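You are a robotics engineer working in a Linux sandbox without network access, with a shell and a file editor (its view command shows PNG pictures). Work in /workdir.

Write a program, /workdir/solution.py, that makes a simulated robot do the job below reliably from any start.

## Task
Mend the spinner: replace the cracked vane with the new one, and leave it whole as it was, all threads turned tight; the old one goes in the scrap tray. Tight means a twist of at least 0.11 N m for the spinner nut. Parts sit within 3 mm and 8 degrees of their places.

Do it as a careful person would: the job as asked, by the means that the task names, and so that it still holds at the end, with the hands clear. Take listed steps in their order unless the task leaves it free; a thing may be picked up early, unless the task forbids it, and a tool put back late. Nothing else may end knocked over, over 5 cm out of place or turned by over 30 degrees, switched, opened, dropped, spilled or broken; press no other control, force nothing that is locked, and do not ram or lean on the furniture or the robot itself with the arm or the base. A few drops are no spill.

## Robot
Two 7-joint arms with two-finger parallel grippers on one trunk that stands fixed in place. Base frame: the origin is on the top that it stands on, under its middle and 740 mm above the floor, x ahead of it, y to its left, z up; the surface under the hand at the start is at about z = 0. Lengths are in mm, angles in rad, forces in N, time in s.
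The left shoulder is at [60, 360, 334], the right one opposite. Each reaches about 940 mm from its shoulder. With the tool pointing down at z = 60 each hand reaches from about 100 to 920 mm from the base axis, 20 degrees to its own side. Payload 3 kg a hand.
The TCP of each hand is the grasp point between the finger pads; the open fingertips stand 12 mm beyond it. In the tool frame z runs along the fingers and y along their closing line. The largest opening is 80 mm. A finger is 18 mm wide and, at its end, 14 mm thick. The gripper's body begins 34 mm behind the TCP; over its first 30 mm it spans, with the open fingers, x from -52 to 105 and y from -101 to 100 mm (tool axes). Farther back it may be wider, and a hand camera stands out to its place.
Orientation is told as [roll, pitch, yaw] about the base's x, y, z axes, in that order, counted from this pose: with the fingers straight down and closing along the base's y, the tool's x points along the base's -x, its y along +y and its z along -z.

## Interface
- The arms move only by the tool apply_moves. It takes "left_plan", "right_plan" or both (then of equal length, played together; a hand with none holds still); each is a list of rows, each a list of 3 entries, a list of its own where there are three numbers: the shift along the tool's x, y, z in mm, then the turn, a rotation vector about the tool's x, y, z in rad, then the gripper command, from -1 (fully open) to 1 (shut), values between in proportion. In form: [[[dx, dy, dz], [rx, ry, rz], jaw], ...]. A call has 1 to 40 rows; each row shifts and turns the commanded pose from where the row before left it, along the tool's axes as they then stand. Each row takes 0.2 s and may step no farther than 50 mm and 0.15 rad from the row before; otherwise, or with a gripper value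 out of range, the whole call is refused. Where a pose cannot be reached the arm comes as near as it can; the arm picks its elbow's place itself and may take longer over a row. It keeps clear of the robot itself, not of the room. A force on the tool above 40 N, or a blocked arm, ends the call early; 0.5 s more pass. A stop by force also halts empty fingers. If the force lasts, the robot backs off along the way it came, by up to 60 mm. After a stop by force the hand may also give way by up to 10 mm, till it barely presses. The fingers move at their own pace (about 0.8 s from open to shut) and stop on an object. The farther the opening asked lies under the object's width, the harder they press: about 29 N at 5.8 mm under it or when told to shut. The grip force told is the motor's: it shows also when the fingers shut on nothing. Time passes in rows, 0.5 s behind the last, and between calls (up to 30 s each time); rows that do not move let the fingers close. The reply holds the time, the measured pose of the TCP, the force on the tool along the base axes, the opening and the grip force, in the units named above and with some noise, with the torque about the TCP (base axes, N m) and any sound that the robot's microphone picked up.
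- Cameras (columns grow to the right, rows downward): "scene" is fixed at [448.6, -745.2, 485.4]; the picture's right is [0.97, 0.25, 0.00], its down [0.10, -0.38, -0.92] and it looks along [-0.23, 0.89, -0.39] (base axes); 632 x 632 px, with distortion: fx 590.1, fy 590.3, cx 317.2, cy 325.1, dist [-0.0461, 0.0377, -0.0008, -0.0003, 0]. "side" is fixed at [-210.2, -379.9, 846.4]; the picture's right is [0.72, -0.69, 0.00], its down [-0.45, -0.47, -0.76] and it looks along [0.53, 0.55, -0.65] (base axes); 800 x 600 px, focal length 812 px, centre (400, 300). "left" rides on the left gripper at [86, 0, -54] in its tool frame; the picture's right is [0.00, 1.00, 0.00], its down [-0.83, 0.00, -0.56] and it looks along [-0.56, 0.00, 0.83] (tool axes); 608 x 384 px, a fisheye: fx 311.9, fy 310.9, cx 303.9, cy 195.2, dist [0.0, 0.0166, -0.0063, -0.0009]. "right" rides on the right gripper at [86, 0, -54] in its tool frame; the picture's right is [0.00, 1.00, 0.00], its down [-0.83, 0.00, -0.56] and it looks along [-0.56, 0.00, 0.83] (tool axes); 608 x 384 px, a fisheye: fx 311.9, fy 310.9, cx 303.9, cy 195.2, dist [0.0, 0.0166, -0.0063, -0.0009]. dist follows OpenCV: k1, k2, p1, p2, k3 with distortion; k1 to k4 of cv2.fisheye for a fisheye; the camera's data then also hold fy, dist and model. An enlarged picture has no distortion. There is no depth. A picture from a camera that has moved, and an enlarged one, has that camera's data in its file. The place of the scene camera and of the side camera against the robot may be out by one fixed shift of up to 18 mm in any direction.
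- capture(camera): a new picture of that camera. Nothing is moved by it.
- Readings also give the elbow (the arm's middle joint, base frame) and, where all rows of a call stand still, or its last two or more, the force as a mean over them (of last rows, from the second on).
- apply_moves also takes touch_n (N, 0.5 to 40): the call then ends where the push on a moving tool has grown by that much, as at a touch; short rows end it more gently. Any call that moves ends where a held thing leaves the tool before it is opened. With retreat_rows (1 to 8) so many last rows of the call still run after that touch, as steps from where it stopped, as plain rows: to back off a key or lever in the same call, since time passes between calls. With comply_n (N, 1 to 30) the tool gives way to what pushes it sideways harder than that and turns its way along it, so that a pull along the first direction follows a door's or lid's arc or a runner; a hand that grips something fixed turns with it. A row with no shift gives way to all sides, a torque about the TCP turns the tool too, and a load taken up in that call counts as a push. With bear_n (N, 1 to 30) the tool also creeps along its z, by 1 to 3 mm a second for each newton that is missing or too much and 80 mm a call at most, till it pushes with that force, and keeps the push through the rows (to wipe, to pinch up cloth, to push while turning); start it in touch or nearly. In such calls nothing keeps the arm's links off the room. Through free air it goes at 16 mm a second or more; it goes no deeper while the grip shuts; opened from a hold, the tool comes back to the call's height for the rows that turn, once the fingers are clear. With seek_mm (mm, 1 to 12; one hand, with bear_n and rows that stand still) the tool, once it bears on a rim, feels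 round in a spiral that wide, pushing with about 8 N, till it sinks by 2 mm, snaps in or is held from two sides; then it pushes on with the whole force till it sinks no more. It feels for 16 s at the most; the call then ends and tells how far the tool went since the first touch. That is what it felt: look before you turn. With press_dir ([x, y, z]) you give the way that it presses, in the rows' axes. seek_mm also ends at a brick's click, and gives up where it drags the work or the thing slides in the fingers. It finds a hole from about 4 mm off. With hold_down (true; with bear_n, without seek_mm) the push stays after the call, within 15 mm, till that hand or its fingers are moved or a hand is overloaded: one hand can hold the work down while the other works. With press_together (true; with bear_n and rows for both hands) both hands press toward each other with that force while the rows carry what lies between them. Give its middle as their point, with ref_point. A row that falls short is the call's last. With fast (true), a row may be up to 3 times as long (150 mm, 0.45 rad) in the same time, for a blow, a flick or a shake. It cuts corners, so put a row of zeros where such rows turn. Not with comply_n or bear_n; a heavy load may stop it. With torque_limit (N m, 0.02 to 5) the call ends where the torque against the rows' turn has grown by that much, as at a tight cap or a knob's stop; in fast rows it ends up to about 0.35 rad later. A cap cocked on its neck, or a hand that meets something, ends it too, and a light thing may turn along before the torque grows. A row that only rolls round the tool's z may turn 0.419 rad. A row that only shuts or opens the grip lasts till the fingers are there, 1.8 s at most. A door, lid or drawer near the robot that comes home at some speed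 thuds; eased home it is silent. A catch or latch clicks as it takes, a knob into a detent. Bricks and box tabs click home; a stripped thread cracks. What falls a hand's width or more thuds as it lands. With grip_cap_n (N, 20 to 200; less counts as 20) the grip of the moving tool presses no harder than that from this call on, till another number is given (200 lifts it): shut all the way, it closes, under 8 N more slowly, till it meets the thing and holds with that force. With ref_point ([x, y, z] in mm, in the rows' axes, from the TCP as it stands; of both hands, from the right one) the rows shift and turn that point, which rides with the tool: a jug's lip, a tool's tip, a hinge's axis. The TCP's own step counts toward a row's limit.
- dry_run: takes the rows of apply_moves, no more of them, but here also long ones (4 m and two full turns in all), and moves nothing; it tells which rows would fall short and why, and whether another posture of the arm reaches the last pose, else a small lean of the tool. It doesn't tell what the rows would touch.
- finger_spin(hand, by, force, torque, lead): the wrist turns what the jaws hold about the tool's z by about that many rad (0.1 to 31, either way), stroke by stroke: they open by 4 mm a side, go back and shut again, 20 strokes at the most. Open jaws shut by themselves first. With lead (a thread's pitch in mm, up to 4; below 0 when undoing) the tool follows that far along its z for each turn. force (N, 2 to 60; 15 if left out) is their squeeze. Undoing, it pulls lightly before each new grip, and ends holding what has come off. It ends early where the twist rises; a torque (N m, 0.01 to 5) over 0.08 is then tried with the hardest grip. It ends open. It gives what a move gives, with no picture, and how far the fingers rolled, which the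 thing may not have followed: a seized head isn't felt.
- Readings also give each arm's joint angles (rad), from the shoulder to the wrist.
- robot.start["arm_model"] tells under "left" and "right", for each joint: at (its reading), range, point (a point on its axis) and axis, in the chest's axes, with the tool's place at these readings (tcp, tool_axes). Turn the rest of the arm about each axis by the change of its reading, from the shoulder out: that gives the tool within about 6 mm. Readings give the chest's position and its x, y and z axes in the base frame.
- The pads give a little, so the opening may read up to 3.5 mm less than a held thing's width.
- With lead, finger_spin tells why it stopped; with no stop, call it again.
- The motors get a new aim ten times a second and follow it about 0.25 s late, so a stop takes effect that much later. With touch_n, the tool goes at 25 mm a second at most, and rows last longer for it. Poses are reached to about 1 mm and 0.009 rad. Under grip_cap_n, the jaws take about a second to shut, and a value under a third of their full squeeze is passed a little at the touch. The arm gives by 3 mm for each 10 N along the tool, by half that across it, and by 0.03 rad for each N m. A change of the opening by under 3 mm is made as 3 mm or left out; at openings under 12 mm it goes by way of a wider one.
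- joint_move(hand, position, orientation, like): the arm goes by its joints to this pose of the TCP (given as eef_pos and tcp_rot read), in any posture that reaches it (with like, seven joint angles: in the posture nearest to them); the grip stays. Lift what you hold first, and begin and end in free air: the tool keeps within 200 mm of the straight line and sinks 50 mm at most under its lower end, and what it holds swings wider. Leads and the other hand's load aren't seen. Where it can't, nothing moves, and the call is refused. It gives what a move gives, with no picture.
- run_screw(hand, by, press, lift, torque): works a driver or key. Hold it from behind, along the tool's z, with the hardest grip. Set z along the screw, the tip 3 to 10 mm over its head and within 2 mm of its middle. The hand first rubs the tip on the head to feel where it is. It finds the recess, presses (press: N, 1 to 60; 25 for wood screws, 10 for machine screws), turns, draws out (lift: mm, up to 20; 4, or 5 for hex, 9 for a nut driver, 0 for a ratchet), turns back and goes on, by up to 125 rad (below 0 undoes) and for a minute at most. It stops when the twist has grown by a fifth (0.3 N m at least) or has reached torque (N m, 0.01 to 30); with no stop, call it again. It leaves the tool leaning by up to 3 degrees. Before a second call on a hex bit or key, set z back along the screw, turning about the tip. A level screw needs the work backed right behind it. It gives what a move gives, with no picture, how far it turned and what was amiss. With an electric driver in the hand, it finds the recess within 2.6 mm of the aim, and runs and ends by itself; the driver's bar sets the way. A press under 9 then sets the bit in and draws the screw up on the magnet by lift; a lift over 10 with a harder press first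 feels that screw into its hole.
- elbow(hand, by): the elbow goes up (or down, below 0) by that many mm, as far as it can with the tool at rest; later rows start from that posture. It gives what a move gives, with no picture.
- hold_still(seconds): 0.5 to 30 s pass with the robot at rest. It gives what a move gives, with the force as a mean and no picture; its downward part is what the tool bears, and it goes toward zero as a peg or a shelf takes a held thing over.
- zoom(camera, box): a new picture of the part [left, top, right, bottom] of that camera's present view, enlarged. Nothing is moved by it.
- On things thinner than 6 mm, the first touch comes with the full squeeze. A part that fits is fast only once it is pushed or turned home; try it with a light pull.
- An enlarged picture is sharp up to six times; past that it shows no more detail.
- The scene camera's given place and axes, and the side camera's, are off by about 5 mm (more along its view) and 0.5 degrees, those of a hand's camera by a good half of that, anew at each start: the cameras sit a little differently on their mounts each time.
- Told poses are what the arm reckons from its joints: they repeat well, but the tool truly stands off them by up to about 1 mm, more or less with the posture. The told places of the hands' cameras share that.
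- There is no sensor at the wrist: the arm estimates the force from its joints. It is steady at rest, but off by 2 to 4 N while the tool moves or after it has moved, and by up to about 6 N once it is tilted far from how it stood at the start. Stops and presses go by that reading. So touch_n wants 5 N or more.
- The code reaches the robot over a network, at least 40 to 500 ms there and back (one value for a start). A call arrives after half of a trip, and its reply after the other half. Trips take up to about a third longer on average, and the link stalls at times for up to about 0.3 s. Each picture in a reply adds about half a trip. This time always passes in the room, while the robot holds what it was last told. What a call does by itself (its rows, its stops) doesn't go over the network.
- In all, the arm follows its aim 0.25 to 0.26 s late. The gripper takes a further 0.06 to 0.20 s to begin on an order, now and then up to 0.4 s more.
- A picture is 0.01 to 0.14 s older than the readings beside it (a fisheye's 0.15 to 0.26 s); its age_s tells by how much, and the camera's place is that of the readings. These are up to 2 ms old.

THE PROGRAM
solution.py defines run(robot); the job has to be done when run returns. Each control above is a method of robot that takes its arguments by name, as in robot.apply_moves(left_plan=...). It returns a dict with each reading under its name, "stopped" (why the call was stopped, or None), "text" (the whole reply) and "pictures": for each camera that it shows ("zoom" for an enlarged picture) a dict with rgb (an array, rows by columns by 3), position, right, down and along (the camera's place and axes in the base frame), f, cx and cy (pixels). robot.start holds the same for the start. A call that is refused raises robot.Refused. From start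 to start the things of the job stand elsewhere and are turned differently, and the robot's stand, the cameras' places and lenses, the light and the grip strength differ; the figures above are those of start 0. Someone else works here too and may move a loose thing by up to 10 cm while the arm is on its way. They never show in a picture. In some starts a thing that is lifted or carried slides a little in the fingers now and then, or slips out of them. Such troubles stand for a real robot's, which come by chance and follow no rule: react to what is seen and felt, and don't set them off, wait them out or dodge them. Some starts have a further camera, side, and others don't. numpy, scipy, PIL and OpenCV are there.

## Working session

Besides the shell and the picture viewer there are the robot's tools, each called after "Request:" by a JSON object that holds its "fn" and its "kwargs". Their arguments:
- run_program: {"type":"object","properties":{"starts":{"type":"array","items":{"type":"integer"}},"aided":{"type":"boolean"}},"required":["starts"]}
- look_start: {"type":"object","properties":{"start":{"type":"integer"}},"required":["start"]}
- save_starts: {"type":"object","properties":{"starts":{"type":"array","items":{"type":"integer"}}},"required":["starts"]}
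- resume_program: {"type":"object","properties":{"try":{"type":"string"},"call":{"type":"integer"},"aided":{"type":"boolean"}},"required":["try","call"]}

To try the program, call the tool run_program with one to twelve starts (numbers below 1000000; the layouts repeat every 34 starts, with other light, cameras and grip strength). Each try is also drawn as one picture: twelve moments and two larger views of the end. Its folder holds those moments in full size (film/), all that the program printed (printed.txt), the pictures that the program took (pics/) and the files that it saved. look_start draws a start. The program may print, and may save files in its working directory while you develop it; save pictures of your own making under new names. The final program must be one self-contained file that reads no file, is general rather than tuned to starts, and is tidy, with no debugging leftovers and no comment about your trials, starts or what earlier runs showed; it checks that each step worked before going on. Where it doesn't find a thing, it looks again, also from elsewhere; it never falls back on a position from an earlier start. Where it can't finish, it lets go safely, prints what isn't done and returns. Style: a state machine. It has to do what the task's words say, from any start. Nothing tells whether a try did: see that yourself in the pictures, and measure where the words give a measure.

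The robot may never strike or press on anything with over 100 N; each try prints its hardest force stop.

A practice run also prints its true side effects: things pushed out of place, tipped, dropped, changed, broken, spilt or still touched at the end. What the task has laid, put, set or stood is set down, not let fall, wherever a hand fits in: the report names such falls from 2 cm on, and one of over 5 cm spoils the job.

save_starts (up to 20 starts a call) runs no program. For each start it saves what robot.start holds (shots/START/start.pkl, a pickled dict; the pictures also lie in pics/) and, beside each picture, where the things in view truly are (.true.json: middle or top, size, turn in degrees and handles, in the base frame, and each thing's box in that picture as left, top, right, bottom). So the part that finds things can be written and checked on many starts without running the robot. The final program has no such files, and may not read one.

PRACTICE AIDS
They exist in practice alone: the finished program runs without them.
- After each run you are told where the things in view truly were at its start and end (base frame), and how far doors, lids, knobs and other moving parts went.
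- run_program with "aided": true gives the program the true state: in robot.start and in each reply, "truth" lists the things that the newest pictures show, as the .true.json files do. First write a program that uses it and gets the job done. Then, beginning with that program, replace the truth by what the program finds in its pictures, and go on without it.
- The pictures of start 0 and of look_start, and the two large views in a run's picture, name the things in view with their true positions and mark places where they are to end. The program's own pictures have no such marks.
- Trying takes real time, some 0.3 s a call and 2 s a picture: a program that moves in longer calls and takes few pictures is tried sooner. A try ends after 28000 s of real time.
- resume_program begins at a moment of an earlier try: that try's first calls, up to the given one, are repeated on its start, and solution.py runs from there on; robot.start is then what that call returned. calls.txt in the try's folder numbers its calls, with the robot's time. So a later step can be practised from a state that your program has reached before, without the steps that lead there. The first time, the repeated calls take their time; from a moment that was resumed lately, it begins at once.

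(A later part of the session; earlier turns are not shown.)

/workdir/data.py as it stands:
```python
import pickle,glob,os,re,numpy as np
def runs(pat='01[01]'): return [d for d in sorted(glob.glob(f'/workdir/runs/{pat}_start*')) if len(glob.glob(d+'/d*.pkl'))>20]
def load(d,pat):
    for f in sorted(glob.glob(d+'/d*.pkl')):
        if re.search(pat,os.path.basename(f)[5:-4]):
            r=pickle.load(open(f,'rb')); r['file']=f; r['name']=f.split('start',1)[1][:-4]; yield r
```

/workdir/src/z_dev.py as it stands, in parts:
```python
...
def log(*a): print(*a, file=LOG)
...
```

```bash
cd /workdir && sed -n 72,105p src/f_job.py; cat src/z_dev.py x3.py tr.py n21.py n20.py kin.py
```

```text
            scene.seek(thing, view, place, 170)
            return self.choose
        for middle in thing.candidates(scene.masked(view, thing), place, 170):
            middle += (middle - view.eye) * (scene.ground(middle) - place[2]) / (middle - view.eye)[2]
            if thing.score < 0.45:
                scene.identify(thing, self.hand.look(middle, thing.zoom), thing.rests(scene.on_ground(middle)))
        return self.choose

    def choose(self):
        if self.scene.missing():
            return self.search
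        if self.hand.part:
            return self.deliver
        if not self.scene.next_part():
            return None if self.checked else self.check
        self.checked = False
        self.part = self.scene.next_part()
        return self.read if self.part.tumbled else self.approach

    # -- picking up

    def read(self):
        """Look at a vane that has fallen from the side, where its figures tell which way up it is."""
        part = self.part
        part.tumbled = False
        if self.plan([Option(hand, hold, frame(60 * UP) @ pose, cost)
                      for hand in self.hands for pose, hold, cost in part.holds(rad([0, 15]))]):
            self.hand.travel(self.option.stances[0])
            self.look_at(part)
        return self.choose

    def approach(self):
        """Choose how to take the part, hover by it and see that it is still there."""
        scene, part = self.scene, self.part


# ================================================================ development wrapper
import pickle, traceback
LOG = open('log.txt', 'w', buffering=1)
def log(*a): print(*a, file=LOG)
TN = {'nut': ('spinner nut', 14), 'washer': ('thrust washer', 9), 'green vane': ('green vane', 40), 'spacer': ('vane spacer', 14), 'cracked vane': ('cracked vane', 40), 'new vane': ('new vane', 40), 'red vane': ('red vane', 40), 'spinner': ('spinner foot', 216), 'vane board': ('vane board', 24), 'scrap tray': ('scrap tray', 8), 'leaflet': ('spinner leaflet', 266)}
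class Spy:
    def __init__(s, robot):
        s.robot, s.start, s.Refused = robot, robot.start, robot.Refused; s.T = {}; s.upd(robot.start); s.n = 0; s.hook = s.fake = None
        s.rec = open('rec.pkl', 'wb'); s.keep('start', {}, robot.start)
    def keep(s, name, kw, r):
        r = dict(r); r['pictures'] = {k: dict(p, rgb=cv2.imencode('.png', p['rgb'])[1]) for k, p in r.get('pictures', {}).items()}
        pickle.dump((name, kw, r), s.rec); s.rec.flush()
    def upd(s, r):
        out = []
        for t in r.get('truth', []):
            n = t['name']
            if n == 'scrap': t = dict(t, centre=t['top'], tilt=0); n = 'scrap tray'
            elif n == 'scrap tray': continue
            if 'centre' not in t or 'yaw' not in t: continue
            if n == 'vane spacer' and abs(t['centre'][2] - 89) < 2.5 and (n not in s.T or abs(s.T[n]['centre'][2] - 89) > 2.5) and norm(np.subtract(t['centre'], s.T.get('spinner foot', t)['centre'])[:2]) < 5: n = 'low spacer'
            t = dict(t); o = s.T.get(n)
            if o is None or np.abs(np.array(t['centre']) - o['shown'][:3]).max() > 1.1 or abs(t['yaw'] - o['shown'][3]) > 1.1 or abs(t['tilt'] - o['shown'][4]) > 0.9:
                t['shown'] = np.r_[t['centre'], t['yaw'], t['tilt']]; out.append(f"{n} {t['shown'].astype(int).tolist()}")
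            else: t['shown'] = o['shown']
            s.T[n] = t
        return out
    def __getattr__(s, name):
        def call(**kw):
            if s.hook: kw = s.hook(name, kw) or kw
            r = getattr(s.robot, name)(**kw); s.n += 1
            if s.fake: r = dict(r, stopped=s.fake); s.fake = None
            s.keep(name, kw, r)
            moved = s.upd(r)
            h = 'left' if 'left_plan' in kw or kw.get('hand') == 'left' else 'right'
            if name == 'dry_run':
                if 'every row' not in r['text']: log(f'#{s.n} dry', h, r['text'][:200].replace('\n', ' | '))
            elif h + '_eef_pos' in r:
                extra = [l[:110] for l in r['text'].split('\n') if not l.startswith(('left', 'right', 'chest', 'clock', 'head'))]
                log(f"#{s.n} {r['clock']:.1f} {h[0]}", r[h+'_eef_pos'], r[h+'_tcp_rot'], 'F', r[h+'_ft_force'], 'M', r[h+'_moment'][2], 'o', r[h+'_opening'], 'q', np.round(r[h+'_joint angles'], 1).tolist(), extra or '')
            if moved: log('      >>', '; '.join(moved))
            return r
        return call
def instrument(spy):
    shares = []
    def cmp(name, pose):
        if pose is None: return 'none'
        out = f'{np.round(pose[:3, 3], 1).tolist()} y{np.degrees(yaw_of(pose)):.1f} t{np.degrees(np.arccos(min(1, pose[2, 2]))):.1f}'
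        t = spy.T.get(TN[name][0])
        if t and (t['tilt'] > 3 or pose[2, 2] < .998):
            out += f" ERR {np.round(carry(pose, TN[name][1]/2*UP) - t['centre'], 1).tolist()} true tilt {t['tilt']}"
        elif t:
            p = turned(rad(t['yaw'])*UP, np.array(t['centre']) - TN[name][1]/2*UP)
            if name in ('vane board', 'leaflet'): p = p @ turned([0, 0, np.pi/2])
            if name == 'leaflet': p = p @ frame([-96, 0, 0])
            out += f' ERR {np.round((pose - p)[:3, 3], 1).tolist()}'
            if name not in ('nut', 'washer', 'spacer'): out += f' {np.degrees(wrap(yaw_of(pose) - yaw_of(p), np.pi)):.1f}'
        return out
    def patch(cls, name, after):
        old = getattr(cls, name)
        def new(*a, **k):
            r = old(*a, **k); after(r, *a); return r
        setattr(cls, name, new)
    def tell(what, *a): log(f'   @{spy.n}', what, *a, 'sh', [round(float(x), 2) for x in shares[-3:]]); shares.clear()
    patch(View, 'refine', lambda r, *a: shares.append(r[1]))
    patch(View, 'search', lambda r, *a: shares.append(r[0][0]))
    patch(Thing, 'match', lambda r, t, *a: tell('match', t.name, cmp(t.name, r[0]), f'score {r[1]:.2f}'))
    patch(Part, 'locate', lambda r, t, *a: tell('locate', t.name, cmp(t.name, r[0]), f'score {r[1]:.2f}'))
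    patch(Part, 'candidates', lambda r, t, *a: tell('candidates', t.name, np.round(r).astype(int).tolist()))
    patch(Scene, 'skew', lambda r, s, t, *a: tell('skew', t.name, r if r is None else round(float(np.degrees(r)), 1)))
    patch(Scene, 'align_spinner', lambda r, s, *a: tell('align', r, cmp('spinner', s.foot.pose)))
    patch(Scene, 'find_tip', lambda r, s, *a: tell('tip', r, cmp('spinner', s.foot.pose)))
    patch(Hand, 'inspect', lambda r, h, p: tell('inspect', p.name, r, cmp(p.name, h.load), 'hold', np.round(h.hold[:3, 3], 1).tolist()))
    patch(Hand, 'calibrate', lambda r, h: tell('calibrate', h.name, np.round(h.offset, 1).tolist()))
    patch(Hand, 'lower', lambda r, h, *a: log(f'   lower {r}'))
    patch(Job, 'resists', lambda r, j: log('   resists', r))
    patch(Job, 'plan', lambda r, j, *a: log('   plan', j.option and (j.option.hand.name, round(float(j.option.cost), 1), [np.round(s*[1, 1, 1, 57.3, 57.3]).astype(int).tolist() for s in j.option.stances])))
    def state(name):
        old = getattr(Job, name)
        def new(j):
            log(f'== {name} {j.part.name}'); spy.state, spy.job = name, j
            try: return old(j)
            except Trouble as e: log('!! TROUBLE', e); raise
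        new.__name__ = name; setattr(Job, name, new)
    for n in STATES:
        if hasattr(Job, n): state(n)
STATES = 'survey search read approach grasp unscrew lift park scrap set_down fit verify screw tighten check recover finish unload'.split()
def run(robot):
    spy = Spy(robot); instrument(spy)
    try: EXPERIMENT(spy) if 'EXPERIMENT' in globals() else Job(spy).run()
    except Exception: log(traceback.format_exc()); raise


def EXPERIMENT(spy):
    rng = np.random.default_rng(int(abs(spy.start['right_eef_pos'][1]) * 10 + abs(spy.start['left_eef_pos'][0]) * 1000) + SEED)
    job = Job(spy); carries = [0]; picks = set(rng.choice(np.arange(1, 14), SLIPS, replace=False).tolist()); log('PICKS', picks)
    def hook(name, kw):
        key = job.hand.name + '_plan'
        if name != 'apply_moves' or not job.hand.part or key not in kw or spy.state not in ('set_down', 'fit', 'scrap') or len(kw[key]) < 9 or 'touch_n' in kw: return
        carries[0] += 1
        if carries[0] not in picks: return
        rows = [list(r) for r in kw[key]]; k = int(rng.integers(1, len(rows) - 2))
        for r in rows[k:]: r[2] = 1 - (job.hand.part.width + 8) / 40
        log('INJECT slip', job.hand.part.name, k, 'of', len(rows)); spy.fake = 'injected slip'
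        return {key: rows[:k + 2] + [[[0, 0, 0], [0, 0, 0], rows[-1][2]]]}
    spy.hook = hook; job.run()
SEED, SLIPS = 0, 3
import sys,re
# tr.py run  [before] [after] [max troubles]: context round the first troubles
d=sys.argv[1]; b,a,m=[int(x) for x in (sys.argv[2:]+['8','8','3'][len(sys.argv)-2:])]
L=[]
for l in open(f'/workdir/runs/{d}/log.txt'):
    l=re.sub(r"q \[[^\]]*\]","",l.rstrip()); l=re.sub(r"'stops so far[^']*',? ?","",l)
    L.append(l.replace('spinner ','').replace(' vane','').replace(', ',' ').replace('the commanded pose is now the measured one','').replace('(the readings are from after the stop)','')[:190])
idx=[i for i,l in enumerate(L) if 'TROUBLE' in l or 'Traceback' in l][:m]; keep=sorted({j for i in idx for j in range(max(0,i-b),min(len(L),i+a+1))})
last=-2
for j in keep:
    if j!=last+1: print('...')
    print(L[j]); last=j
from nt import *
A,hits=pickle.load(open('my/arm.pkl','rb'))
def unit(v): return v/norm(v)
def joints(side,st,swivel=0):
    S=np.array([60,360*side,334.]); z=tool_pose(st)[:3,2]; O=st[:3]-207*z; E=(S+O)/2+200*UP
    for _ in range(4):
        u=O-E; u=unit(u-(u@z)*z); W=O-88*u; d=norm(W-S); a=unit(W-S); l=min((326**2-393**2+d*d)/(2*d),325)
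        E=S+l*a+np.sqrt(326**2-l*l)*unit(UP-a[2]*a)
    return W,E
e=np.array([np.r_[np.concatenate(joints(r[0],r[1:6]))-r[6:12]] for r in A[::3]]); B=A[::3]
low=B[:,3]<100
for nm,m in(('all',B[:,3]>-9),('low',low),('low t0',low&(abs(B[:,5])<.1)),('low t45',low&(B[:,5]>.7)),('low neg',low&(B[:,5]<-.1))):
    print(nm,m.sum(),'W',np.percentile(norm(e[m,:3],axis=1),[50,90,99,100]).round(),'E',np.percentile(norm(e[m,3:],axis=1),[50,90,99,100]).round())
for d,l,r,F,L in hits:
    r=np.array(r); W,E=r[6:9],r[9:12]; tip=np.r_[F[:2],217]; s=np.clip((tip-W)@(E-W)/393**2,0,1); dv=tip-W-s*(E-W)
    W2,E2=joints(r[0],r[1:6]); s2=np.clip((tip-W2)@(E2-W2)/393**2,0,1)
    print(d,l[4:18],r[1:4].round(),np.degrees(r[4:6]).round(),'W',W.round(),'s',round(s*393),'dist',norm(dv).round(),'along j6',(dv@r[19:22]).round(),'model',norm(tip-W2-s2*(E2-W2)).round())
from nt import *
from kin import Kin
rows=[]; hits=[]
for d in sorted(glob.glob('runs/01[456]_start*')):
    f=open(d+'/rec.pkl','rb'); K=None; T={}
    while True:
        try: n,kw,r=pickle.load(f)
        except Exception: break
        for t in r.get('truth',[]): T[t['name']]=t
        if K is None: K={h:Kin(r['arm_model'][h]) for h in('left','right')}
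        if n=='dry_run' and not rows[-1:]==[0] and d.endswith('016_start12') and 'shown' not in globals(): print({k:v for k,v in r.items() if k!='truth'}); shown=1
        if n!='apply_moves': continue
        h='left' if 'left_plan' in kw else 'right'; q=np.array(r[h+'_joint angles']); p,R,P,A=K[h].fk(q)
        ro,ti,ya=r[h+'_tcp_rot']; rows.append([1 if h=='left' else -1,*r[h+'_eef_pos'],ya,ti,*P[4],*P[3],*q,*A[5]])
        if 'leant on' in r['text']:
            l=[x for x in r['text'].split('\n') if 'leant on' in x][0]; hits.append((d[5:],l[:45],rows[-1],T.get('spinner foot',{}).get('centre'),T.get('spinner leaflet',{}).get('centre')))
pickle.dump((np.array(rows),hits),open('my/arm.pkl','wb')); print(len(rows),len(hits))
from lib0 import *
import pickle, json, glob
class Kin:
    def __init__(s, m, chest=(0,0,334.)):
        s.q0=np.array(m['at']); s.lo,s.hi=np.array(m['range']).T
        s.pt=np.array(m['point'])+chest; s.ax=np.array(m['axis']); s.ax/=np.linalg.norm(s.ax,axis=1)[:,None]
        s.tcp=np.array(m['tcp'])+chest; s.R=Rot.from_matrix(np.array(m['tool_axes']).T).as_matrix()
    def fk(s,q):
        R=np.eye(3); t=np.zeros(3); P=[];A=[]
        Ms=Rot.from_rotvec(s.ax*(q-s.q0)[:,None]).as_matrix()
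        for i in range(7):
            P.append(R@s.pt[i]+t); A.append(R@s.ax[i])
            t=t+R@(s.pt[i]-Ms[i]@s.pt[i]); R=R@Ms[i]
        return R@s.tcp+t,R@s.R,np.array(P),np.array(A)
    def ik(s,p,R,q,margin=0.05,it=60):
        q=q.copy()
        for _ in range(it):
            pp,RR,P,A=s.fk(q)
            e=np.r_[(p-pp)/300,Rot.from_matrix(R@RR.T).as_rotvec()]
            if np.abs(e).max()<1e-3: return q,True
            J=np.r_[np.cross(A,pp-P).T/300,A.T]
            e*=min(1,0.3/np.linalg.norm(e))
            w=np.ones(7)
            for k in range(2):
                dq=(J*w).T@np.linalg.solve((J*w)@(J*w).T+1e-4*np.eye(6),e)*w
                bad=((q+dq>s.hi-margin)|(q+dq<s.lo+margin))&(w>0)
                if not bad.any() or k: break
                w[bad]=0.02
            q=np.clip(q+dq,s.lo+margin,s.hi-margin)
        return q,False
def layout(sn):
    T={}
    for f in glob.glob(f'shots/{sn}/pics/*.true.json'):
        for t in json.load(open(f))['things']: T[t['name']]=t
    return T
def tilted(az,th,inside):
    """hand stands out toward azimuth az, leaning by th"""
    return down(az,th) if inside else down(az+np.pi,-th)
```

```bash
cd /workdir && cat nt.py n4.py; ls runs/016_start13 runs/016_start13/film | head -40; python3 tr.py 016_start13 25 6 2
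```

```text
import glob as _g
for _f in sorted(_g.glob('/workdir/src/[a-f]_*.py')): exec(compile(open(_f).read(),_f,'exec'))
from data import *
import time
np.set_printoptions(suppress=True,linewidth=200)
def bgr(v,gamma=.7): return np.ascontiguousarray((255*(v.pic['rgb'][:,:,::-1]/255.)**gamma).astype(np.uint8))
def draw(v,pts,col=(0,0,255),im=None,r=16):
    im=bgr(v) if im is None else im
    for u in np.clip(v.pixels(pts),-1e4,1e4): cv2.circle(im,(int(u[0]*16),int(u[1]*16)),r,col,-1,cv2.LINE_AA,4)
    return im
def sheet(ims,cols,w,out='/workdir/my/s1.png'):
    rows=[]
    for i in range(0,len(ims),cols):
        r=[cv2.resize(x,(w,int(x.shape[0]*w/x.shape[1])),interpolation=cv2.INTER_AREA) for x in ims[i:i+cols]]
        row=np.zeros((max(x.shape[0] for x in r),w*cols,3),np.uint8)
        for k,x in enumerate(r): row[:x.shape[0],k*w:k*w+w]=x
        rows.append(row)
    cv2.imwrite(out,np.vstack(rows))
def label(im,t,s=.8): cv2.putText(im,t,(4,int(26*s)),0,s,(0,0,255),2 if s>.6 else 1); return im
def masked(v):
    im=bgr(v); c,_=cv2.findContours(np.uint8(v.clear<1),cv2.RETR_LIST,cv2.CHAIN_APPROX_NONE); cv2.drawContours(im,c,-1,(0,255,255),1); return im
def show(v,shape,pose,im=None,r=14): return draw(v,carry(pose,v.outline(shape,pose)[0]),im=masked(v) if im is None else im,r=r)
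NAMES=dict(nut=('spinner nut',14),washer=('thrust washer',9),green=('green vane',40),spacer=('vane spacer',14),cracked=('cracked vane',40),new=('new vane',40),red=('red vane',40),foot=('spinner foot',216),board=('vane board',24),tray=('scrap tray',8),leaflet=('spinner leaflet',266))
def truth(r,part):
    t=r['truth'][NAMES[part][0]]; p=turned(rad(t['yaw'])*UP,np.array(t['centre'])-NAMES[part][1]/2*UP)
    if part in('board','leaflet'): p=p@turned([0,0,np.pi/2])
    return p@frame([-96,0,0]) if part=='leaflet' else p
class Fake:
    def __init__(s,d):
        s.start=pickle.load(open(f"/workdir/shots/{int(d.split('start')[1])}/start.pkl",'rb'))
    def capture(s,camera): return dict(pictures={camera:s.pic})
    def zoom(s,camera,box): return dict(pictures={'zoom':s.pic})
_H={}
def hands(d):
    if d not in _H:
        f=Fake(d); _H[d]={}
        for r in load(d,'^start'):
            h=_H[d][r['arm']]=Hand(f,r['arm']); f.pic=r['pic']; h.calibrate()
    return _H[d]
def handat(r):
    h=hands(os.path.dirname(r['file']))[r['arm']]; h.robot.pic=r['pic']; h.part=None
    e=Rotation.from_matrix(r['R']*[-1,1,-1]).as_euler('xyz')
    h.adopt(dict(h.reply,**{h.name+'_eef_pos':r['p'],h.name+'_tcp_rot':e,h.name+'_opening':r['opening']})); return h
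def view(r): return handat(r).look()
def err(p,T,per=np.pi): return [*(p-T)[:2,3],np.degrees(wrap(yaw_of(p)-yaw_of(T),per))]
def record(d):
    out=[]
    with open(d+'/rec.pkl','rb') as f:
        while True:
            try: n,kw,r=pickle.load(f)
            except (EOFError,pickle.UnpicklingError): return out
            r['pictures']={k:dict(p,rgb=cv2.imdecode(p['rgb'],1)) for k,p in r['pictures'].items()}; out.append((n,kw,r))
class End(Exception): pass
class Replay:
    class Refused(Exception): pass
    def __init__(s,d): s.rec=record(d); s.start=s.rec[0][2]; s.i=0
    def __getattr__(s,name):
        def call(**kw):
            s.i+=1
            if s.i>=len(s.rec): raise End('out of record')
            n,k,r=s.rec[s.i]
            if n!=name: raise End(f'diverged at {s.i}: {name} for {n}')
            return r
        return call
def truths(rec,upto=None):
    T={}
    for n,k,r in rec[:upto]:
        for t in r.get('truth',[]):
            nm=t['name']
            if nm=='scrap': t=dict(t,centre=t['top'],tilt=0); nm='scrap tray'
            elif nm=='scrap tray': continue
            if nm=='vane spacer' and abs(t['centre'][2]-89)<2.5: continue
            T[nm]=t
    return dict(truth=T)
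def pics(d):
    """(index, hand, view, truth) of every picture of a recorded run"""
    rp=Replay(d); f=Fake.__new__(Fake); f.start=rp.start; H={n:Hand(f,n) for n in('left','right')}
    for i,(n,kw,r) in enumerate(rp.rec):
        for h in H.values():
            if h.name+'_eef_pos' in r: h.adopt(r)
        if n in('capture','zoom'):
            h=H[kw['camera']]; f.pic=list(r['pictures'].values())[0]
            if not h.calibrated: h.calibrate(); continue
            yield i,h,h.picture(),truths(rp.rec,i+1)
from nt import *
import sys
ims=[]
for a in sys.argv[1:]:
    d,idx=a.split(':'); idx=[int(x) for x in idx.split(',')]
    for i,h,v,r in pics('runs/'+d):
        if i in idx: ims.append(label(masked(v),d[4:]+' '+str(i)))
sheet(ims,2 if len(ims)<5 else 3 if len(ims)<7 else 4,700 if len(ims)<5 else 500 if len(ims)<7 else 390)
runs/016_start13:
calls.txt
film
film.png
log.txt
pics
printed.txt
rec.pkl
solution.py

runs/016_start13/film:
00_0s.png
01_23s.png
02_51s.png
03_72s.png
04_99s.png
05_129s.png
06_162s.png
07_204s.png
08_259s.png
09_306s.png
10_385s.png
11_461s.png
...
#25 51.3 r [221.6 78.5 217.7] [-0.002 0.002 -1.771] F [2.4 -0.2 -1.2] M -0.02 o 24.3 
      >> nut [221 78 211 113 0]
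#26 58.0 r [221.3 78.4 218.4] [0.0 0.004 -1.775] F [3.9 2.5 -3.6] M -0.12 o 24.3 
      >> nut [221 78 212 42 0]
#27 64.8 r [221.4 78.3 219.6] [-0.002 0.002 -1.779] F [-0.7 -0.3 -2.2] M -0.03 o 24.3 
      >> nut [221 78 213 -31 0]
#28 71.5 r [221.4 78.3 219.9] [0.0 0.002 -1.779] F [0.3 -0.9 0.2] M -0.07 o 24.3 
      >> nut [221 78 214 -103 0]
#29 78.1 r [220.9 78.3 220.5] [-0.002 0.002 -1.775] F [0.4 -1.1 -1.0] M 0.0 o 24.3 
      >> nut [221 78 214 -174 0]
#30 82.8 r [221.1 78.2 220.5] [0.002 0.002 0.698] F [0.0 0.9 -1.8] M -0.16 o 24.3 
      >> nut [221 78 214 -104 0]
   @31 inspect nut True [220.8 78.3 207.0] y-89.5 t0.2 ERR [-0.2 0.3 0.0] hold [0.1 0.2 13.5] sh [0.91]
== lift nut
#32 84.6 r [221.3 77.9 244.9] [0.002 0.002 0.695] F [0.4 -0.3 -1.2] M -0.09 o 24.3 
      >> nut [221 77 238 -104 0]
== park nut
   plan ('right' 1.5 [[325 75 13 160 0]])
== set_down nut
#34 90.9 r [324.9 75.3 48.4] [-0.004 0.002 2.787] F [-2.2 1.2 -1.8] M -0.13 o 24.3 
      >> nut [325 75 41 16 0]
   @35 inspect nut True [324.7 75.2 34.8] y30.2 t0.3 ERR [-0.3 0.2 0.8] hold [-0.2 0.2 13.6] sh [0.94]
#36 93.5 r [323.3 75.3 42.8] [-0.002 0.002 2.796] F [0.1 1.1 -1.7] M -0.03 o 24.3  ['the right forearm leant on something up to 63 N' 'hardest press of base trunk or arm so far: 46 N' 'stopp
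      >> thrust washer [221 79 194 -87 0]; nut [323 75 36 16 0]
   lower False
!! TROUBLE the nut met something on its way down
== recover nut
== lift nut
#37 94.7 r [323.1 75.2 58.8] [-0.004 0.002 2.796] F [-0.3 0.9 -2.7] M -0.19 o 24.3  ['hardest press of base trunk or arm so far: 46 N' ]
      >> nut [323 75 52 16 0]
== park nut
   plan ('right' 1.1 [[300 25 14 140 0]])
...
   lower True
#43 103.0 r [300.1 24.9 12.5] [-0.002 0.007 2.443] F [0.3 0.4 -2.5] M -0.03 o 39.2  ['hardest press of base trunk or arm so far: 46 N' ]
#44 104.1 r [300.3 24.4 63.2] [-0.002 0.007 2.443] F [0.7 -0.3 -2.4] M -0.14 o 39.2  ['hardest press of base trunk or arm so far: 46 N' ]
   @45 locate nut [300.4 23.4 1.1] y10.5 t0.2 ERR [0.4 -0.6 1.1] score 0.86 sh [0.39 0.59 0.92]
== approach washer
   plan ('right' 0.0 [[221 78 203 110 0]])
#47 106.8 r [300.2 24.5 63.0] [-0.002 0.007 2.443] F [0.7 -0.3 -2.4] M -0.14 o 42.3  ['hardest press of base trunk or arm so far: 46 N' ]
#48 109.9 r [220.9 77.9 255.0] [0.005 0.0 1.918] F [1.8 0.1 0.8] M -0.06 o 42.3  ['hardest press of base trunk or arm so far: 46 N' ]
   @49 align True [220.8 78.4 0.0] y-87.6 t0.0 ERR [-0.2 0.4 0.0] 2.4 sh [0.43 0.62]
   @50 tip None [220.3 78.0 0.0] y-87.6 t0.0 ERR [-0.7 -0.0 0.0] 2.4 sh [0.67 0.46]
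== grasp washer
#51 111.8 r [220.7 78.5 255.0] [-0.002 0.004 1.953] F [1.2 0.4 0.3] M -0.04 o 42.3  ['hardest press of base trunk or arm so far: 46 N' ]
#52 112.5 r [220.9 78.4 255.1] [-0.002 0.004 1.951] F [1.1 0.4 0.3] M -0.03 o 42.3  ['hardest press of base trunk or arm so far: 46 N' ]
#53 113.3 r [219.9 78.5 255.0] [-0.002 0.004 1.951] F [0.9 0.2 -0.6] M -0.05 o 42.3  ['hardest press of base trunk or arm so far: 46 N' ]
#54 115.9 r [219.6 77.6 203.1] [0.003 -0.009 1.951] F [1.6 1.6 -1.6] M -0.09 o 42.3  ['hardest press of base trunk or arm so far: 46 N' ]
#55 117.0 r [220.4 77.9 203.3] [0.002 -0.009 1.951] F [3.9 2.3 -2.7] M -0.03 o 27.0  ['hardest press of base trunk or arm so far: 46 N' ]
== lift washer
#56 119.2 r [220.1 77.7 245.1] [0.005 0.0 1.951] F [0.1 -0.4 -2.7] M -0.11 o 27.0  ['hardest press of base trunk or arm so far: 46 N' ]
      >> thrust washer [220 78 236 -85 0]
== park washer
      >> thrust washer [220 78 236 -85 1]
   plan ('right' 1.8 [[300 150 13 200 0]])
== set_down washer
#58 124.6 r [300.9 151.8 59.7] [-0.007 0.005 -2.796] F [0.5 0.2 -4.3] M 0.02 o 27.0  ['the right forearm leant on something up to 57 N' 'hardest press of base trunk or arm so far: 46 N' 'sto
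      >> thrust washer [300 152 51 2 1]
!! TROUBLE stopped in row 23 (right hand): the force on the tool passed its limit at 40 N ; 
== recover washer
== lift washer
== park washer
      >> thrust washer [299 151 50 3 0]
   plan ('right' 1.8 [[325 125 13 160 0]])
== set_down washer
```

View /workdir/start0/pics/000_scene.png

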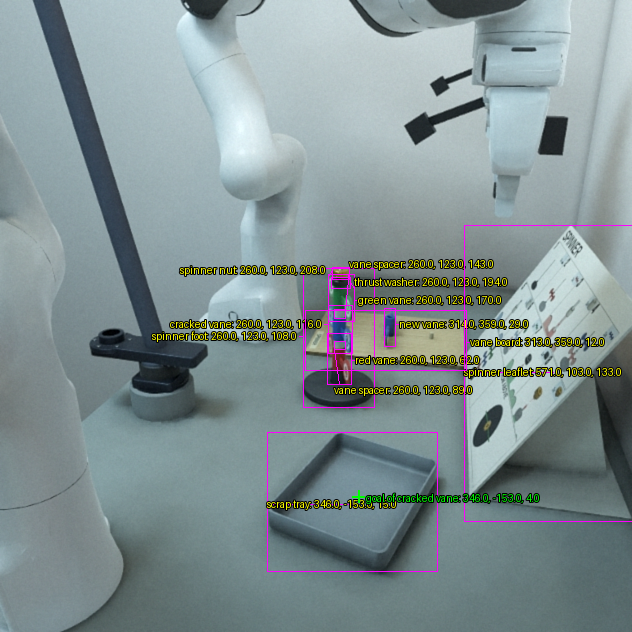

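```bash
cd /workdir && for s in 13 14 15 16 17 18 19 20 21; do echo "--- $s"; grep -n -E "INJECT|TROUBLE" runs/016_start$s/log.txt | cut -c1-110 | awk '{k=$0; sub(/^[0-9]+:/,"",k); if (k==p) {c++} else { if (c) print "   x" c+1; c=0; print }; p=k} END {if (c) print "   x" c+1}' | head -16; done
```

```text
--- 13
63:!! TROUBLE the nut met something on its way down
103:!! TROUBLE stopped in row 23 (right hand): the force on the tool passed its limit at 40 N (the readings ar
112:!! TROUBLE stopped in row 20 (right hand): the arm was blocked (forearm on something outside); the command
118:INJECT slip washer 23 of 29
121:!! TROUBLE the washer slipped out of the fingers
147:INJECT slip green vane 5 of 18
150:!! TROUBLE the green vane slipped out of the fingers
204:INJECT slip cracked vane 3 of 9
207:!! TROUBLE the cracked vane slipped out of the fingers
217:!! TROUBLE no hand can get at the cracked vane
   x5
441:!! TROUBLE no hand can get at the new vane
   x4
534:!! TROUBLE the fingers did not close on the new vane
--- 14
208:INJECT slip new vane 9 of 17
211:!! TROUBLE the new vane slipped out of the fingers
290:!! TROUBLE no hand can get at the new vane
326:!! TROUBLE the fingers did not close on the new vane
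--- 15
171:INJECT slip cracked vane 2 of 10
174:!! TROUBLE the cracked vane slipped out of the fingers
184:!! TROUBLE no hand can get at the cracked vane
   x9
325:!! TROUBLE the fingers did not close on the cracked vane
--- 16
243:INJECT slip spacer 6 of 11
246:!! TROUBLE the spacer slipped out of the fingers
278:INJECT slip spacer 16 of 28
281:!! TROUBLE the spacer slipped out of the fingers
295:!! TROUBLE no hand can get at the spacer
   x2
419:!! TROUBLE the fingers did not close on the spacer
--- 17
90:INJECT slip washer 1 of 16
93:!! TROUBLE the washer slipped out of the fingers
113:INJECT slip washer 3 of 16
116:!! TROUBLE the washer slipped out of the fingers
346:!! TROUBLE no hand can get at the washer
   x5
507:!! TROUBLE the fingers did not close on the washer
--- 18
61:INJECT slip nut 9 of 31
64:!! TROUBLE the nut slipped out of the fingers
94:!! TROUBLE the washer met something on its way down
   x2
201:INJECT slip cracked vane 4 of 9
204:!! TROUBLE the cracked vane slipped out of the fingers
320:!! TROUBLE stopped in row 17 (left hand): the arm was blocked (forearm on something outside); the commande
327:!! TROUBLE stopped in row 2 (left hand): the arm was blocked (forearm on something outside); the commanded
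   x2
341:!! TROUBLE stopped in row 3 (left hand): the arm was blocked (forearm on something outside); the commanded
348:!! TROUBLE stopped in row 2 (left hand): the arm was blocked (forearm on something outside); the commanded
355:!! TROUBLE stopped in row 3 (left hand): the arm was blocked (forearm on something outside); the commanded
   x2
369:!! TROUBLE stopped in row 4 (left hand): the arm was blocked (forearm on something outside); the commanded
385:!! TROUBLE stopped in row 17 (left hand): the arm was blocked (forearm on something outside); the commande
391:!! TROUBLE stopped in row 2 (left hand): the arm was blocked (forearm on something outside); the commanded
--- 19
144:INJECT slip spacer 13 of 19
147:!! TROUBLE the spacer slipped out of the fingers
227:!! TROUBLE the new vane did not slide down the rod
272:INJECT slip spacer 7 of 17
275:!! TROUBLE the spacer slipped out of the fingers
410:INJECT slip nut 4 of 19
413:!! TROUBLE the nut slipped out of the fingers
448:!! TROUBLE the nut did not slide down the rod
   x3
--- 20
57:INJECT slip nut 1 of 13
60:!! TROUBLE the nut slipped out of the fingers
234:INJECT slip green vane 3 of 19
237:!! TROUBLE the green vane slipped out of the fingers
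401:INJECT slip green vane 8 of 32
404:!! TROUBLE the green vane slipped out of the fingers
473:!! TROUBLE there is no room to put the green vane down
   x18
--- 21
58:INJECT slip nut 20 of 27
61:!! TROUBLE the nut slipped out of the fingers
275:INJECT slip green vane 6 of 11
278:!! TROUBLE the green vane slipped out of the fingers
291:!! TROUBLE no hand can get at the green vane
   x6
414:!! TROUBLE the fingers did not close on the green vane
```

```bash
cd /workdir && cat > lg2.py <<'E'
import sys,re
# lg2.py run from to : compact log lines
d=sys.argv[1]; a,b=int(sys.argv[2]),int(sys.argv[3])
for i,l in enumerate(open(f'/workdir/runs/{d}/log.txt'),1):
    if a<=i<=b:
        l=re.sub(r"q \[[^\]]*\]","",l.rstrip()); l=re.sub(r"'(stops so far|hardest press)[^']*',? ?","",l)
        if len(sys.argv)>4 and l.startswith('#') and "['" not in l and 'dry' not in l: continue
        print(l.replace('spinner ','').replace(' vane','').replace(', ',' ').replace('the commanded pose is now the measured one','').replace('(the readings are from after the stop)','')[:170])
E
python3 lg2.py 016_start13 204 218 s; python3 lg2.py 016_start14 211 291 s | tail -22;  python3 lg2.py 016_start15 174 185 s; python3 lg2.py 016_start16 281 296 s; python3 lg2.py 016_start17 338 347 s; python3 lg2.py 016_start21 278 292 s
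```

```text
INJECT slip cracked 3 of 9
#116 219.0 r [293.9 -57.0 290.1] [0.008 0.789 0.742] F [-0.5 0.1 -1.6] M 0.04 o 29.3  ['heard: thud' ]
      >> cracked [295 -95 30 -93 52]
!! TROUBLE the cracked slipped out of the fingers
== recover cracked
      >> cracked [296 -100 24 -96 89]
== search cracked
   @119 candidates cracked [[298 -100 11] [290 -160 11] [308 -40 20]] sh [0.54]
   @120 locate cracked [316.1 -101.0 23.9] y84.1 t89.7 ERR [0.2 1.1 -0.0] true tilt 89 score 0.53 sh [0.45 0.14 0.67]
== approach cracked
   plan None
!! TROUBLE no hand can get at the cracked
== recover cracked
   @174 candidates new [[342 222 29]] sh [0.33]
   @175 locate new [316.1 204.8 23.8] y77.7 t86.8 ERR [8.6 41.8 -26.0] true tilt 90 score 0.00 sh [0.13 0.11 0.25]
== search new
   plan ('left' 0.9 [[241 -173 290 -90 10]])
   @178 candidates new [] sh [0.12]
== search new
   plan ('right' 0.4 [[436 -334 290 60 10]])
   @182 candidates new [] sh [0.14]
== search new
   plan ('left' 0.2 [[260 8 290 -60 34]])
   @186 candidates new [[344 164 32]] sh [0.4]
   @187 locate new [317.9 171.9 21.3] y86.2 t94.7 ERR [10.7 11.1 -31.3] true tilt 90 score 0.00 sh [0.14 0.1 0.25]
== search new
   plan ('left' 0.1 [[438 116 290 -60 10]])
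   @190 candidates new [[310 152 20] [340 206 20] [310 90 11]] sh [0.4]
   @191 locate new [307.3 163.1 43.9] y78.0 t90.9 ERR [-0.2 -0.3 -7.4] true tilt 90 score 0.31 sh [0.34 0.05 0.63]
   @192 locate new [342.0 205.8 43.4] y89.7 t179.0 ERR [15.2 47.1 -27.6] true tilt 90 score 0.00 sh [0.12 0.11 0.28]
   @193 locate new [290.9 117.7 28.5] y70.8 t98.5 ERR [-17.2 -47.1 -25.5] true tilt 90 score 0.00 sh [0.15 0.21 0.31]
== approach new
   plan None
!! TROUBLE no hand can get at the new
== recover new
!! TROUBLE the cracked slipped out of the fingers
== recover cracked
      >> cracked [292 -146 23 -45 93]
== search cracked
   @110 candidates cracked [[295 -146 11] [249 -106 20] [345 -180 11]] sh [0.47]
   @111 locate cracked [279.0 -159.1 21.6] y-45.1 t86.8 ERR [1.4 0.8 -0.3] true tilt 93 score 0.55 sh [0.4 0.09 0.67]
== approach cracked
   plan None
!! TROUBLE no hand can get at the cracked
== recover cracked
!! TROUBLE the spacer slipped out of the fingers
== recover spacer
      >> spacer [587 -491 11 165 84]
== search spacer
   @181 candidates spacer [[372 -426 7] [658 -142 7] [410 -424 7] [630 -144 7] [610 -146 7]] sh [0.26]
   @182 locate spacer [364.8 -428.5 8.9] y-14.4 t89.9 ERR [-223.9 55.7 -2.1] true tilt 84 score 0.00 sh [0.2 0.17 0.02]
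   @183 locate spacer [663.7 -149.8 8.6] y2.5 t79.5 ERR [76.4 348.1 -1.1] true tilt 84 score 0.31 sh [0.1 0.31 0.56]
   @184 locate spacer [419.5 -438.1 9.4] y2.1 t92.3 ERR [-167.7 59.9 -1.9] true tilt 84 score 0.00 sh [0.24 0.2 0.09]
   @185 locate spacer [621.8 -151.5 8.7] y2.5 t79.4 ERR [34.5 346.3 -1.0] true tilt 84 score 0.00 sh [0.1 0.17 0.27]
   @186 locate spacer [610.3 -151.6 6.2] y2.3 t79.4 ERR [23.0 346.3 -3.5] true tilt 84 score 0.00 sh [0.14 0.12 0.23]
== approach spacer
   plan None
!! TROUBLE no hand can get at the spacer
== recover spacer
      >> spacer [354 11 143 -37 0]; green [353 11 170 -48 0]
== verify green
   @220 skew green 0.1 sh [0.72 0.84]
== approach washer
   plan None
!! TROUBLE no hand can get at the washer
== recover washer
!! TROUBLE the green slipped out of the fingers
== recover green
== search green
   @180 candidates green [[262 105 23] [222 151 23] [284 49 23]] sh [0.55]
   @181 locate green [250.2 92.3 9.7] y-48.3 t89.9 ERR [-0.9 0.6 -1.3] true tilt 90 score 0.46 sh [0.62 0.11 0.63]
== read green
   plan ('right' 12.2 [[280 119 73 222 0]])
   @184 locate green [250.2 91.3 10.4] y-44.9 t91.9 ERR [-1.8 0.5 -1.3] true tilt 90 score 0.27 sh [0.31 0.23 0.66]
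== approach green
   plan None
!! TROUBLE no hand can get at the green
== recover green
```

```bash
cd /workdir && rm -f my/s1.png; python3 n4.py 016_start13:120 016_start14:191 016_start15:111 016_start16:183 016_start21:181,184; grep -n "washer" runs/016_start17/log.txt | cut -c1-150 | sed -n 8,26p; grep -m1 -n "spinner foot" runs/016_start17/log.txt | cut -c1-300
```

```text
92:      >> thrust washer [353, 11, 194, -43, 0]
93:!! TROUBLE the washer slipped out of the fingers
94:== recover washer
97:== approach washer
103:== grasp washer
107:== lift washer
109:      >> thrust washer [354, 11, 236, -44, 0]
110:== park washer
112:== set_down washer
113:INJECT slip washer 3 of 16
115:      >> thrust washer [325, -4, 21, -120, 175]
116:!! TROUBLE the washer slipped out of the fingers
117:== recover washer
120:== search washer
121:   @70 candidates washer [[394, 15, 16], [354, 59, 16], [380, -29, 16], [334, 29, 16], [370, -7, 16]] sh [0.46]
122:   @71 locate washer [380.6, 7.5, 25.6] y-60.6 t89.6 ERR [59.5, 13.7, 4.6] true tilt 175 score 0.00 sh [0.1, 0.07, -0.02]
123:   @72 locate washer [364.1, 52.4, 26.1] y62.0 t89.4 ERR [35.1, 58.5, 5.1] true tilt 175 score 0.00 sh [0.13, 0.11, 0.01]
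124:   @73 locate washer [371.8, -34.1, 25.6] y18.6 t89.6 ERR [48.2, -34.4, 4.6] true tilt 175 score 0.00 sh [0.2, 0.18, 0.09]
125:   @74 locate washer [344.2, 18.8, 25.8] y45.3 t89.3 ERR [16.0, 25.9, 4.8] true tilt 175 score 0.00 sh [0.15, 0.1, 0.0]
```

View /workdir/my/s1.png

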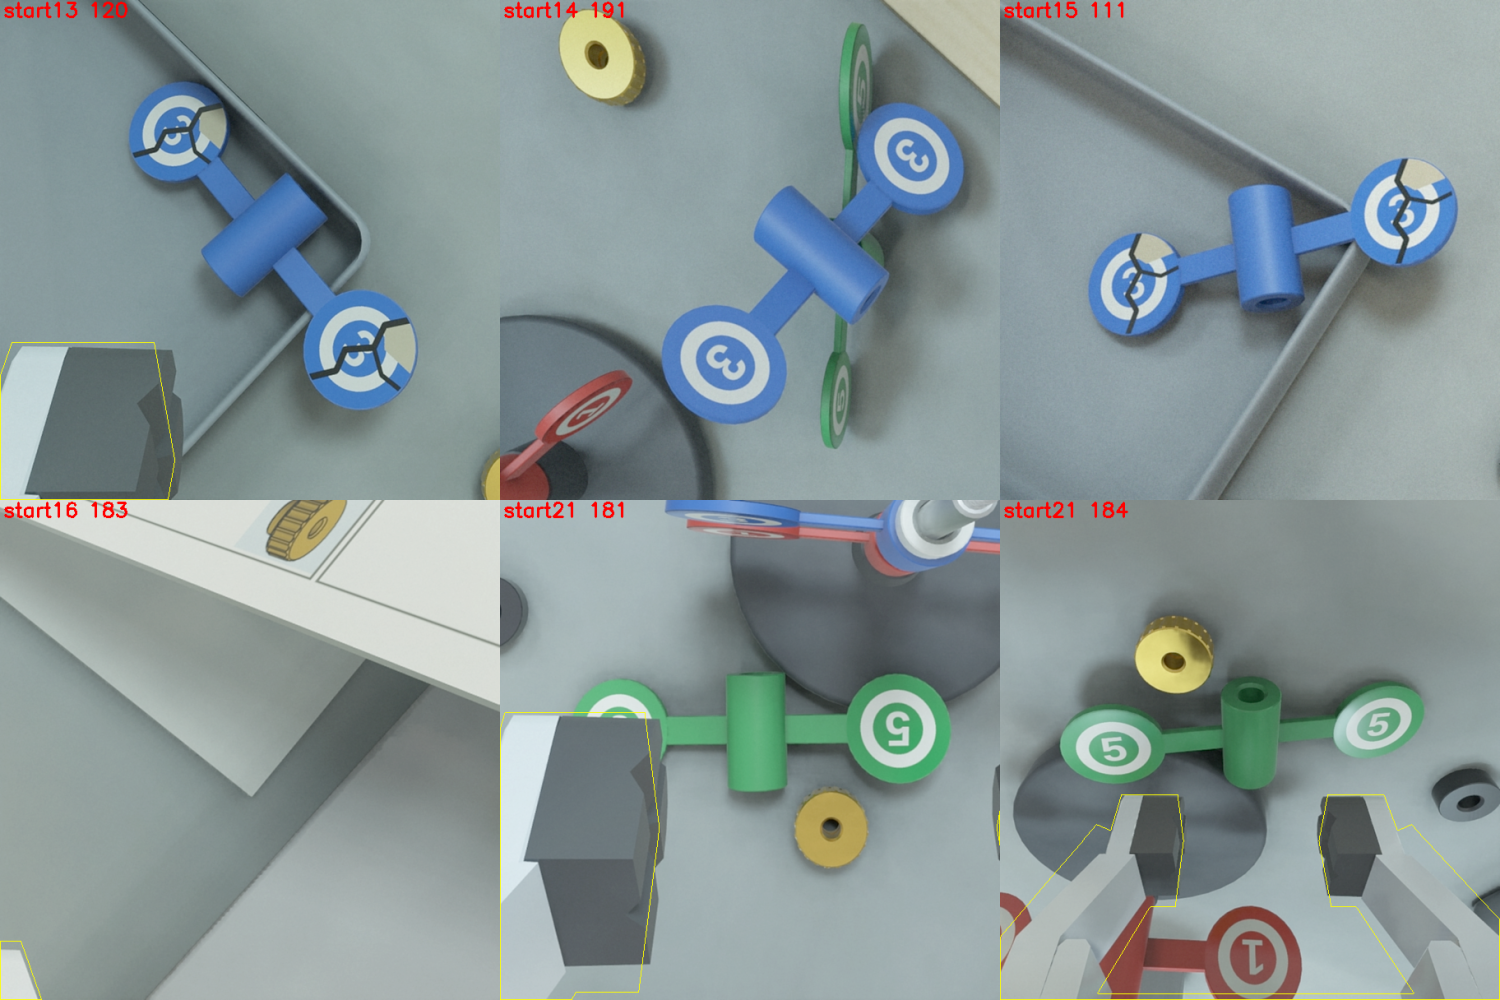

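```bash
cd /workdir && sed -n 296,322p runs/016_start18/log.txt | sed -e "s/'hardest[^']*',\? \?//; s/, / /g" | cut -c1-215; echo; python3 lg2.py 016_start19 212 228;  echo; python3 lg2.py 016_start19 424 449 s
```

```text
#195 dry left left hand would fall short: row 3 4 5 (row 3: the arm would meet the other arm; short by 6.0 mm and 0.332 rad; another posture of the arm reaches the last pose)
#196 387.2 l [398.5 399.9 399.7] [-0.002 0.525 0.002] F [0.0 0.8 -0.5] M 0.25 o 35.5 q [0.0 -0.3 -0.1 2.2 -0.1 1.8 -0.1] ['stops so far: 2']
#197 dry right right hand would fall short: row 2 3 4 (row 2: joint 2 4 at its end (1 is at the shoulder); short by 65.0 mm and 0.209 rad; another posture of the arm reaches the last pose)
#198 dry right right hand would fall short: row 3 4 (row 3: joint 2 4 at its end (1 is at the shoulder); short by 12.0 mm and 0.0 rad; another posture of the arm reaches the last pose)
#199 389.1 r [400.6 -399.7 399.6] [-0.003 0.522 -0.003] F [-1.2 0.3 0.9] M -0.03 o 35.8 q [-1.2 -0.6 0.9 2.2 0.2 1.8 -0.5] ['stops so far: 2']
   plan ('left' 16.1 [[191 -147 22 35 0]])
#201 390.4 l [398.4 399.8 399.8] [0.0 0.525 0.002] F [0.0 0.8 -0.7] M 0.25 o 35.5 q [0.0 -0.3 -0.1 2.2 -0.1 1.8 -0.1] ['stops so far: 2']
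#202 395.6 l [191.9 -146.1 71.0] [-0.002 0.0 0.613] F [-0.9 1.6 0.1] M 0.47 o 35.5 q [-1.0 -0.6 2.3 2.3 0.8 0.6 1.4] ['stops so far: 2']
   @203 locate cracked vane [229.7 -118.5 22.5] y-49.7 t101.7 ERR [1.4 1.1 -0.5] true tilt 101 score 0.50 sh [0.29 0.2 0.61]
== approach cracked vane
#204 402.5 l [399.1 399.2 401.2] [0.005 0.52 0.002] F [0.2 0.2 -1.5] M 0.22 o 35.5 q [0.0 -0.3 -0.1 2.2 -0.1 1.8 -0.1] ['stops so far: 2']
#205 dry right right hand would fall short: row 3 4 5 (row 3: joint 2 4 at its end (1 is at the shoulder); short by 61.0 mm and 0.227 rad; another posture of the arm reaches the last pose)
#206 404.2 r [400.6 -399.7 399.6] [-0.003 0.522 -0.003] F [-2.1 -0.1 -0.2] M 0.0 o 35.8 q [-1.2 -0.6 0.9 2.2 0.2 1.8 -0.5] ['stops so far: 2']
#207 dry left left hand would fall short: row 3 4 5 (row 3: the arm would meet the other arm; short by 77.0 mm and 0.157 rad; another posture of the arm reaches the last pose)
#208 406.1 l [399.7 400.3 400.0] [-0.002 0.525 -0.002] F [-0.1 0.3 -1.6] M 0.32 o 35.5 q [0.0 -0.3 -0.1 2.2 -0.1 1.8 -0.1] ['stops so far: 2']
#209 dry right right hand would fall short: row 4 (row 4: joint 2 4 at its end (1 is at the shoulder); short by 127.0 mm and 0.0 rad; another posture of the arm reaches the last pose)
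#210 407.8 r [399.6 -399.9 400.2] [-0.003 0.522 -0.003] F [-1.0 0.1 0.5] M -0.08 o 35.8 q [-1.1 -0.6 0.9 2.2 0.2 1.8 -0.5] ['stops so far: 2']
   plan ('left' 18.4 [[200 -146 13 43 0]])
#212 409.1 l [399.7 400.3 399.9] [-0.002 0.525 -0.002] F [-0.2 0.4 -1.6] M 0.32 o 35.5 q [0.0 -0.3 -0.1 2.2 -0.1 1.8 -0.1] ['stops so far: 2']
#213 414.4 l [200.7 -146.1 63.6] [-0.001 0.0 0.756] F [1.3 0.1 -1.7] M 0.4 o 35.5 q [-1.0 -0.6 2.3 2.2 0.8 0.6 1.5] ['stops so far: 2']
   @214 locate cracked vane [226.4 -122.5 24.9] y-56.2 t94.3 ERR [-3.8 -1.1 4.4] true tilt 101 score 0.21 sh [0.35 0.22 0.54]
== approach cracked vane
#215 dry left left hand would fall short: row 3 4 5 (row 3: joint 3 7 at its end (1 is at the shoulder); short by 9.0 mm and 0.401 rad; another posture of the arm reaches the last pose)
#216 422.2 l [327.6 199.5 364.5] [-0.016 0.33 0.242] F [-0.5 0.2 -0.9] M 0.27 o 35.5 q [-1.6 1.1 2.2 2.5 -0.5 1.6 1.4] ['the left forearm leant on something up to 399 N' 'stops so far: 3' 'stopped in row 17 (left ha
!! TROUBLE stopped in row 17 (left hand): the arm was blocked (forearm on something outside); the commanded pose is now the measured one
== recover cracked vane
#217 423.2 l [327.3 199.4 364.7] [-0.014 0.326 0.251] F [0.0 1.7 -0.7] M 0.26 o 35.5 q [-1.6 1.1 2.2 2.5 -0.5 1.6 1.4] ['the left forearm leant on something up to 12 N' 'stops so far: 3']

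      >> new [315 278 65 -90 0]
   plan ('left' 0.8 [[313 -5 137 -11 45]])
== fit new
#139 249.0 l [340.7 -7.7 272.8] [-0.004 0.789 -0.197] F [-0.6 -1.0 1.0] M -0.07 o 20.5 
      >> new [338 -8 252 -81 0]
   @140 align True [310.2 -4.8 0.0] y-80.6 t0.0 ERR [-0.8 0.2 0.0] 0.4 sh [0.55 0.8]
   @141 tip None [310.9 -4.8 0.0] y-80.6 t0.0 ERR [-0.1 0.2 0.0] 0.4 sh [0.45]
   @142 inspect new True [338.5 -7.1 232.7] y98.9 t0.1 ERR [0.5 -0.1 0.7] -0.1 hold [-26.9 0.3 29.9] sh [0.62]
#143 251.1 l [313.8 -5.5 272.8] [0.009 0.785 -0.18] F [0.6 -1.2 -1.0] M -0.08 o 20.5 
      >> new [311 -5 252 -81 1]
#144 251.9 l [313.2 -5.7 262.4] [-0.005 0.789 -0.189] F [-0.5 -0.4 0.9] M -0.01 o 20.5 
      >> new [311 -6 242 -81 0]
#145 257.7 l [313.5 -5.7 142.3] [-0.003 0.787 -0.189] F [-0.4 -0.2 0.5] M 0.02 o 20.1  ['stopped in row 11 (left hand): the force on the tool changed by as much as was as
      >> new [311 -6 116 -82 0]
   lower False
!! TROUBLE the new did not slide down the rod
== recover new

   @276 locate nut [226.5 -52.8 0.8] y0.0 t0.3 ERR [-0.5 1.2 0.8] score 0.81 sh [0.44 0.4 0.93]
== grasp nut
   @280 locate nut [226.4 -53.0 0.2] y0.0 t0.1 ERR [-0.6 1.0 0.2] score 0.79 sh [0.93 0.85]
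== lift nut
      >> nut [226 -54 52 52 0]
   plan ('left' 0.5 [[312 -3 222 -111 -12]])
== fit nut
      >> nut [311 -4 247 -38 0]
   @286 align True [310.8 -3.1 0.0] y-80.8 t0.0 ERR [-0.2 1.9 0.0] 0.2 sh [0.48 0.66]
   @287 tip None [311.8 -3.3 0.0] y-80.8 t0.0 ERR [0.8 1.7 0.0] 0.2 sh [0.74 0.45]
   @288 inspect nut True [311.6 -5.0 239.2] y-90.3 t0.7 ERR [0.6 -0.0 -0.8] hold [1.4 0.2 15.6] sh [0.88]
      >> nut [312 -3 230 -39 1]
#291 449.8 l [312.7 -1.2 231.7] [0.0 -0.2 -1.932] F [-0.8 0.4 1.7] M -0.03 o 24.3  ['stopped in row 4 (left hand): the force on the tool changed by as much as was asked; 
      >> nut [312 -2 224 -38 0]
   lower False
!! TROUBLE the nut did not slide down the rod
== recover nut
```

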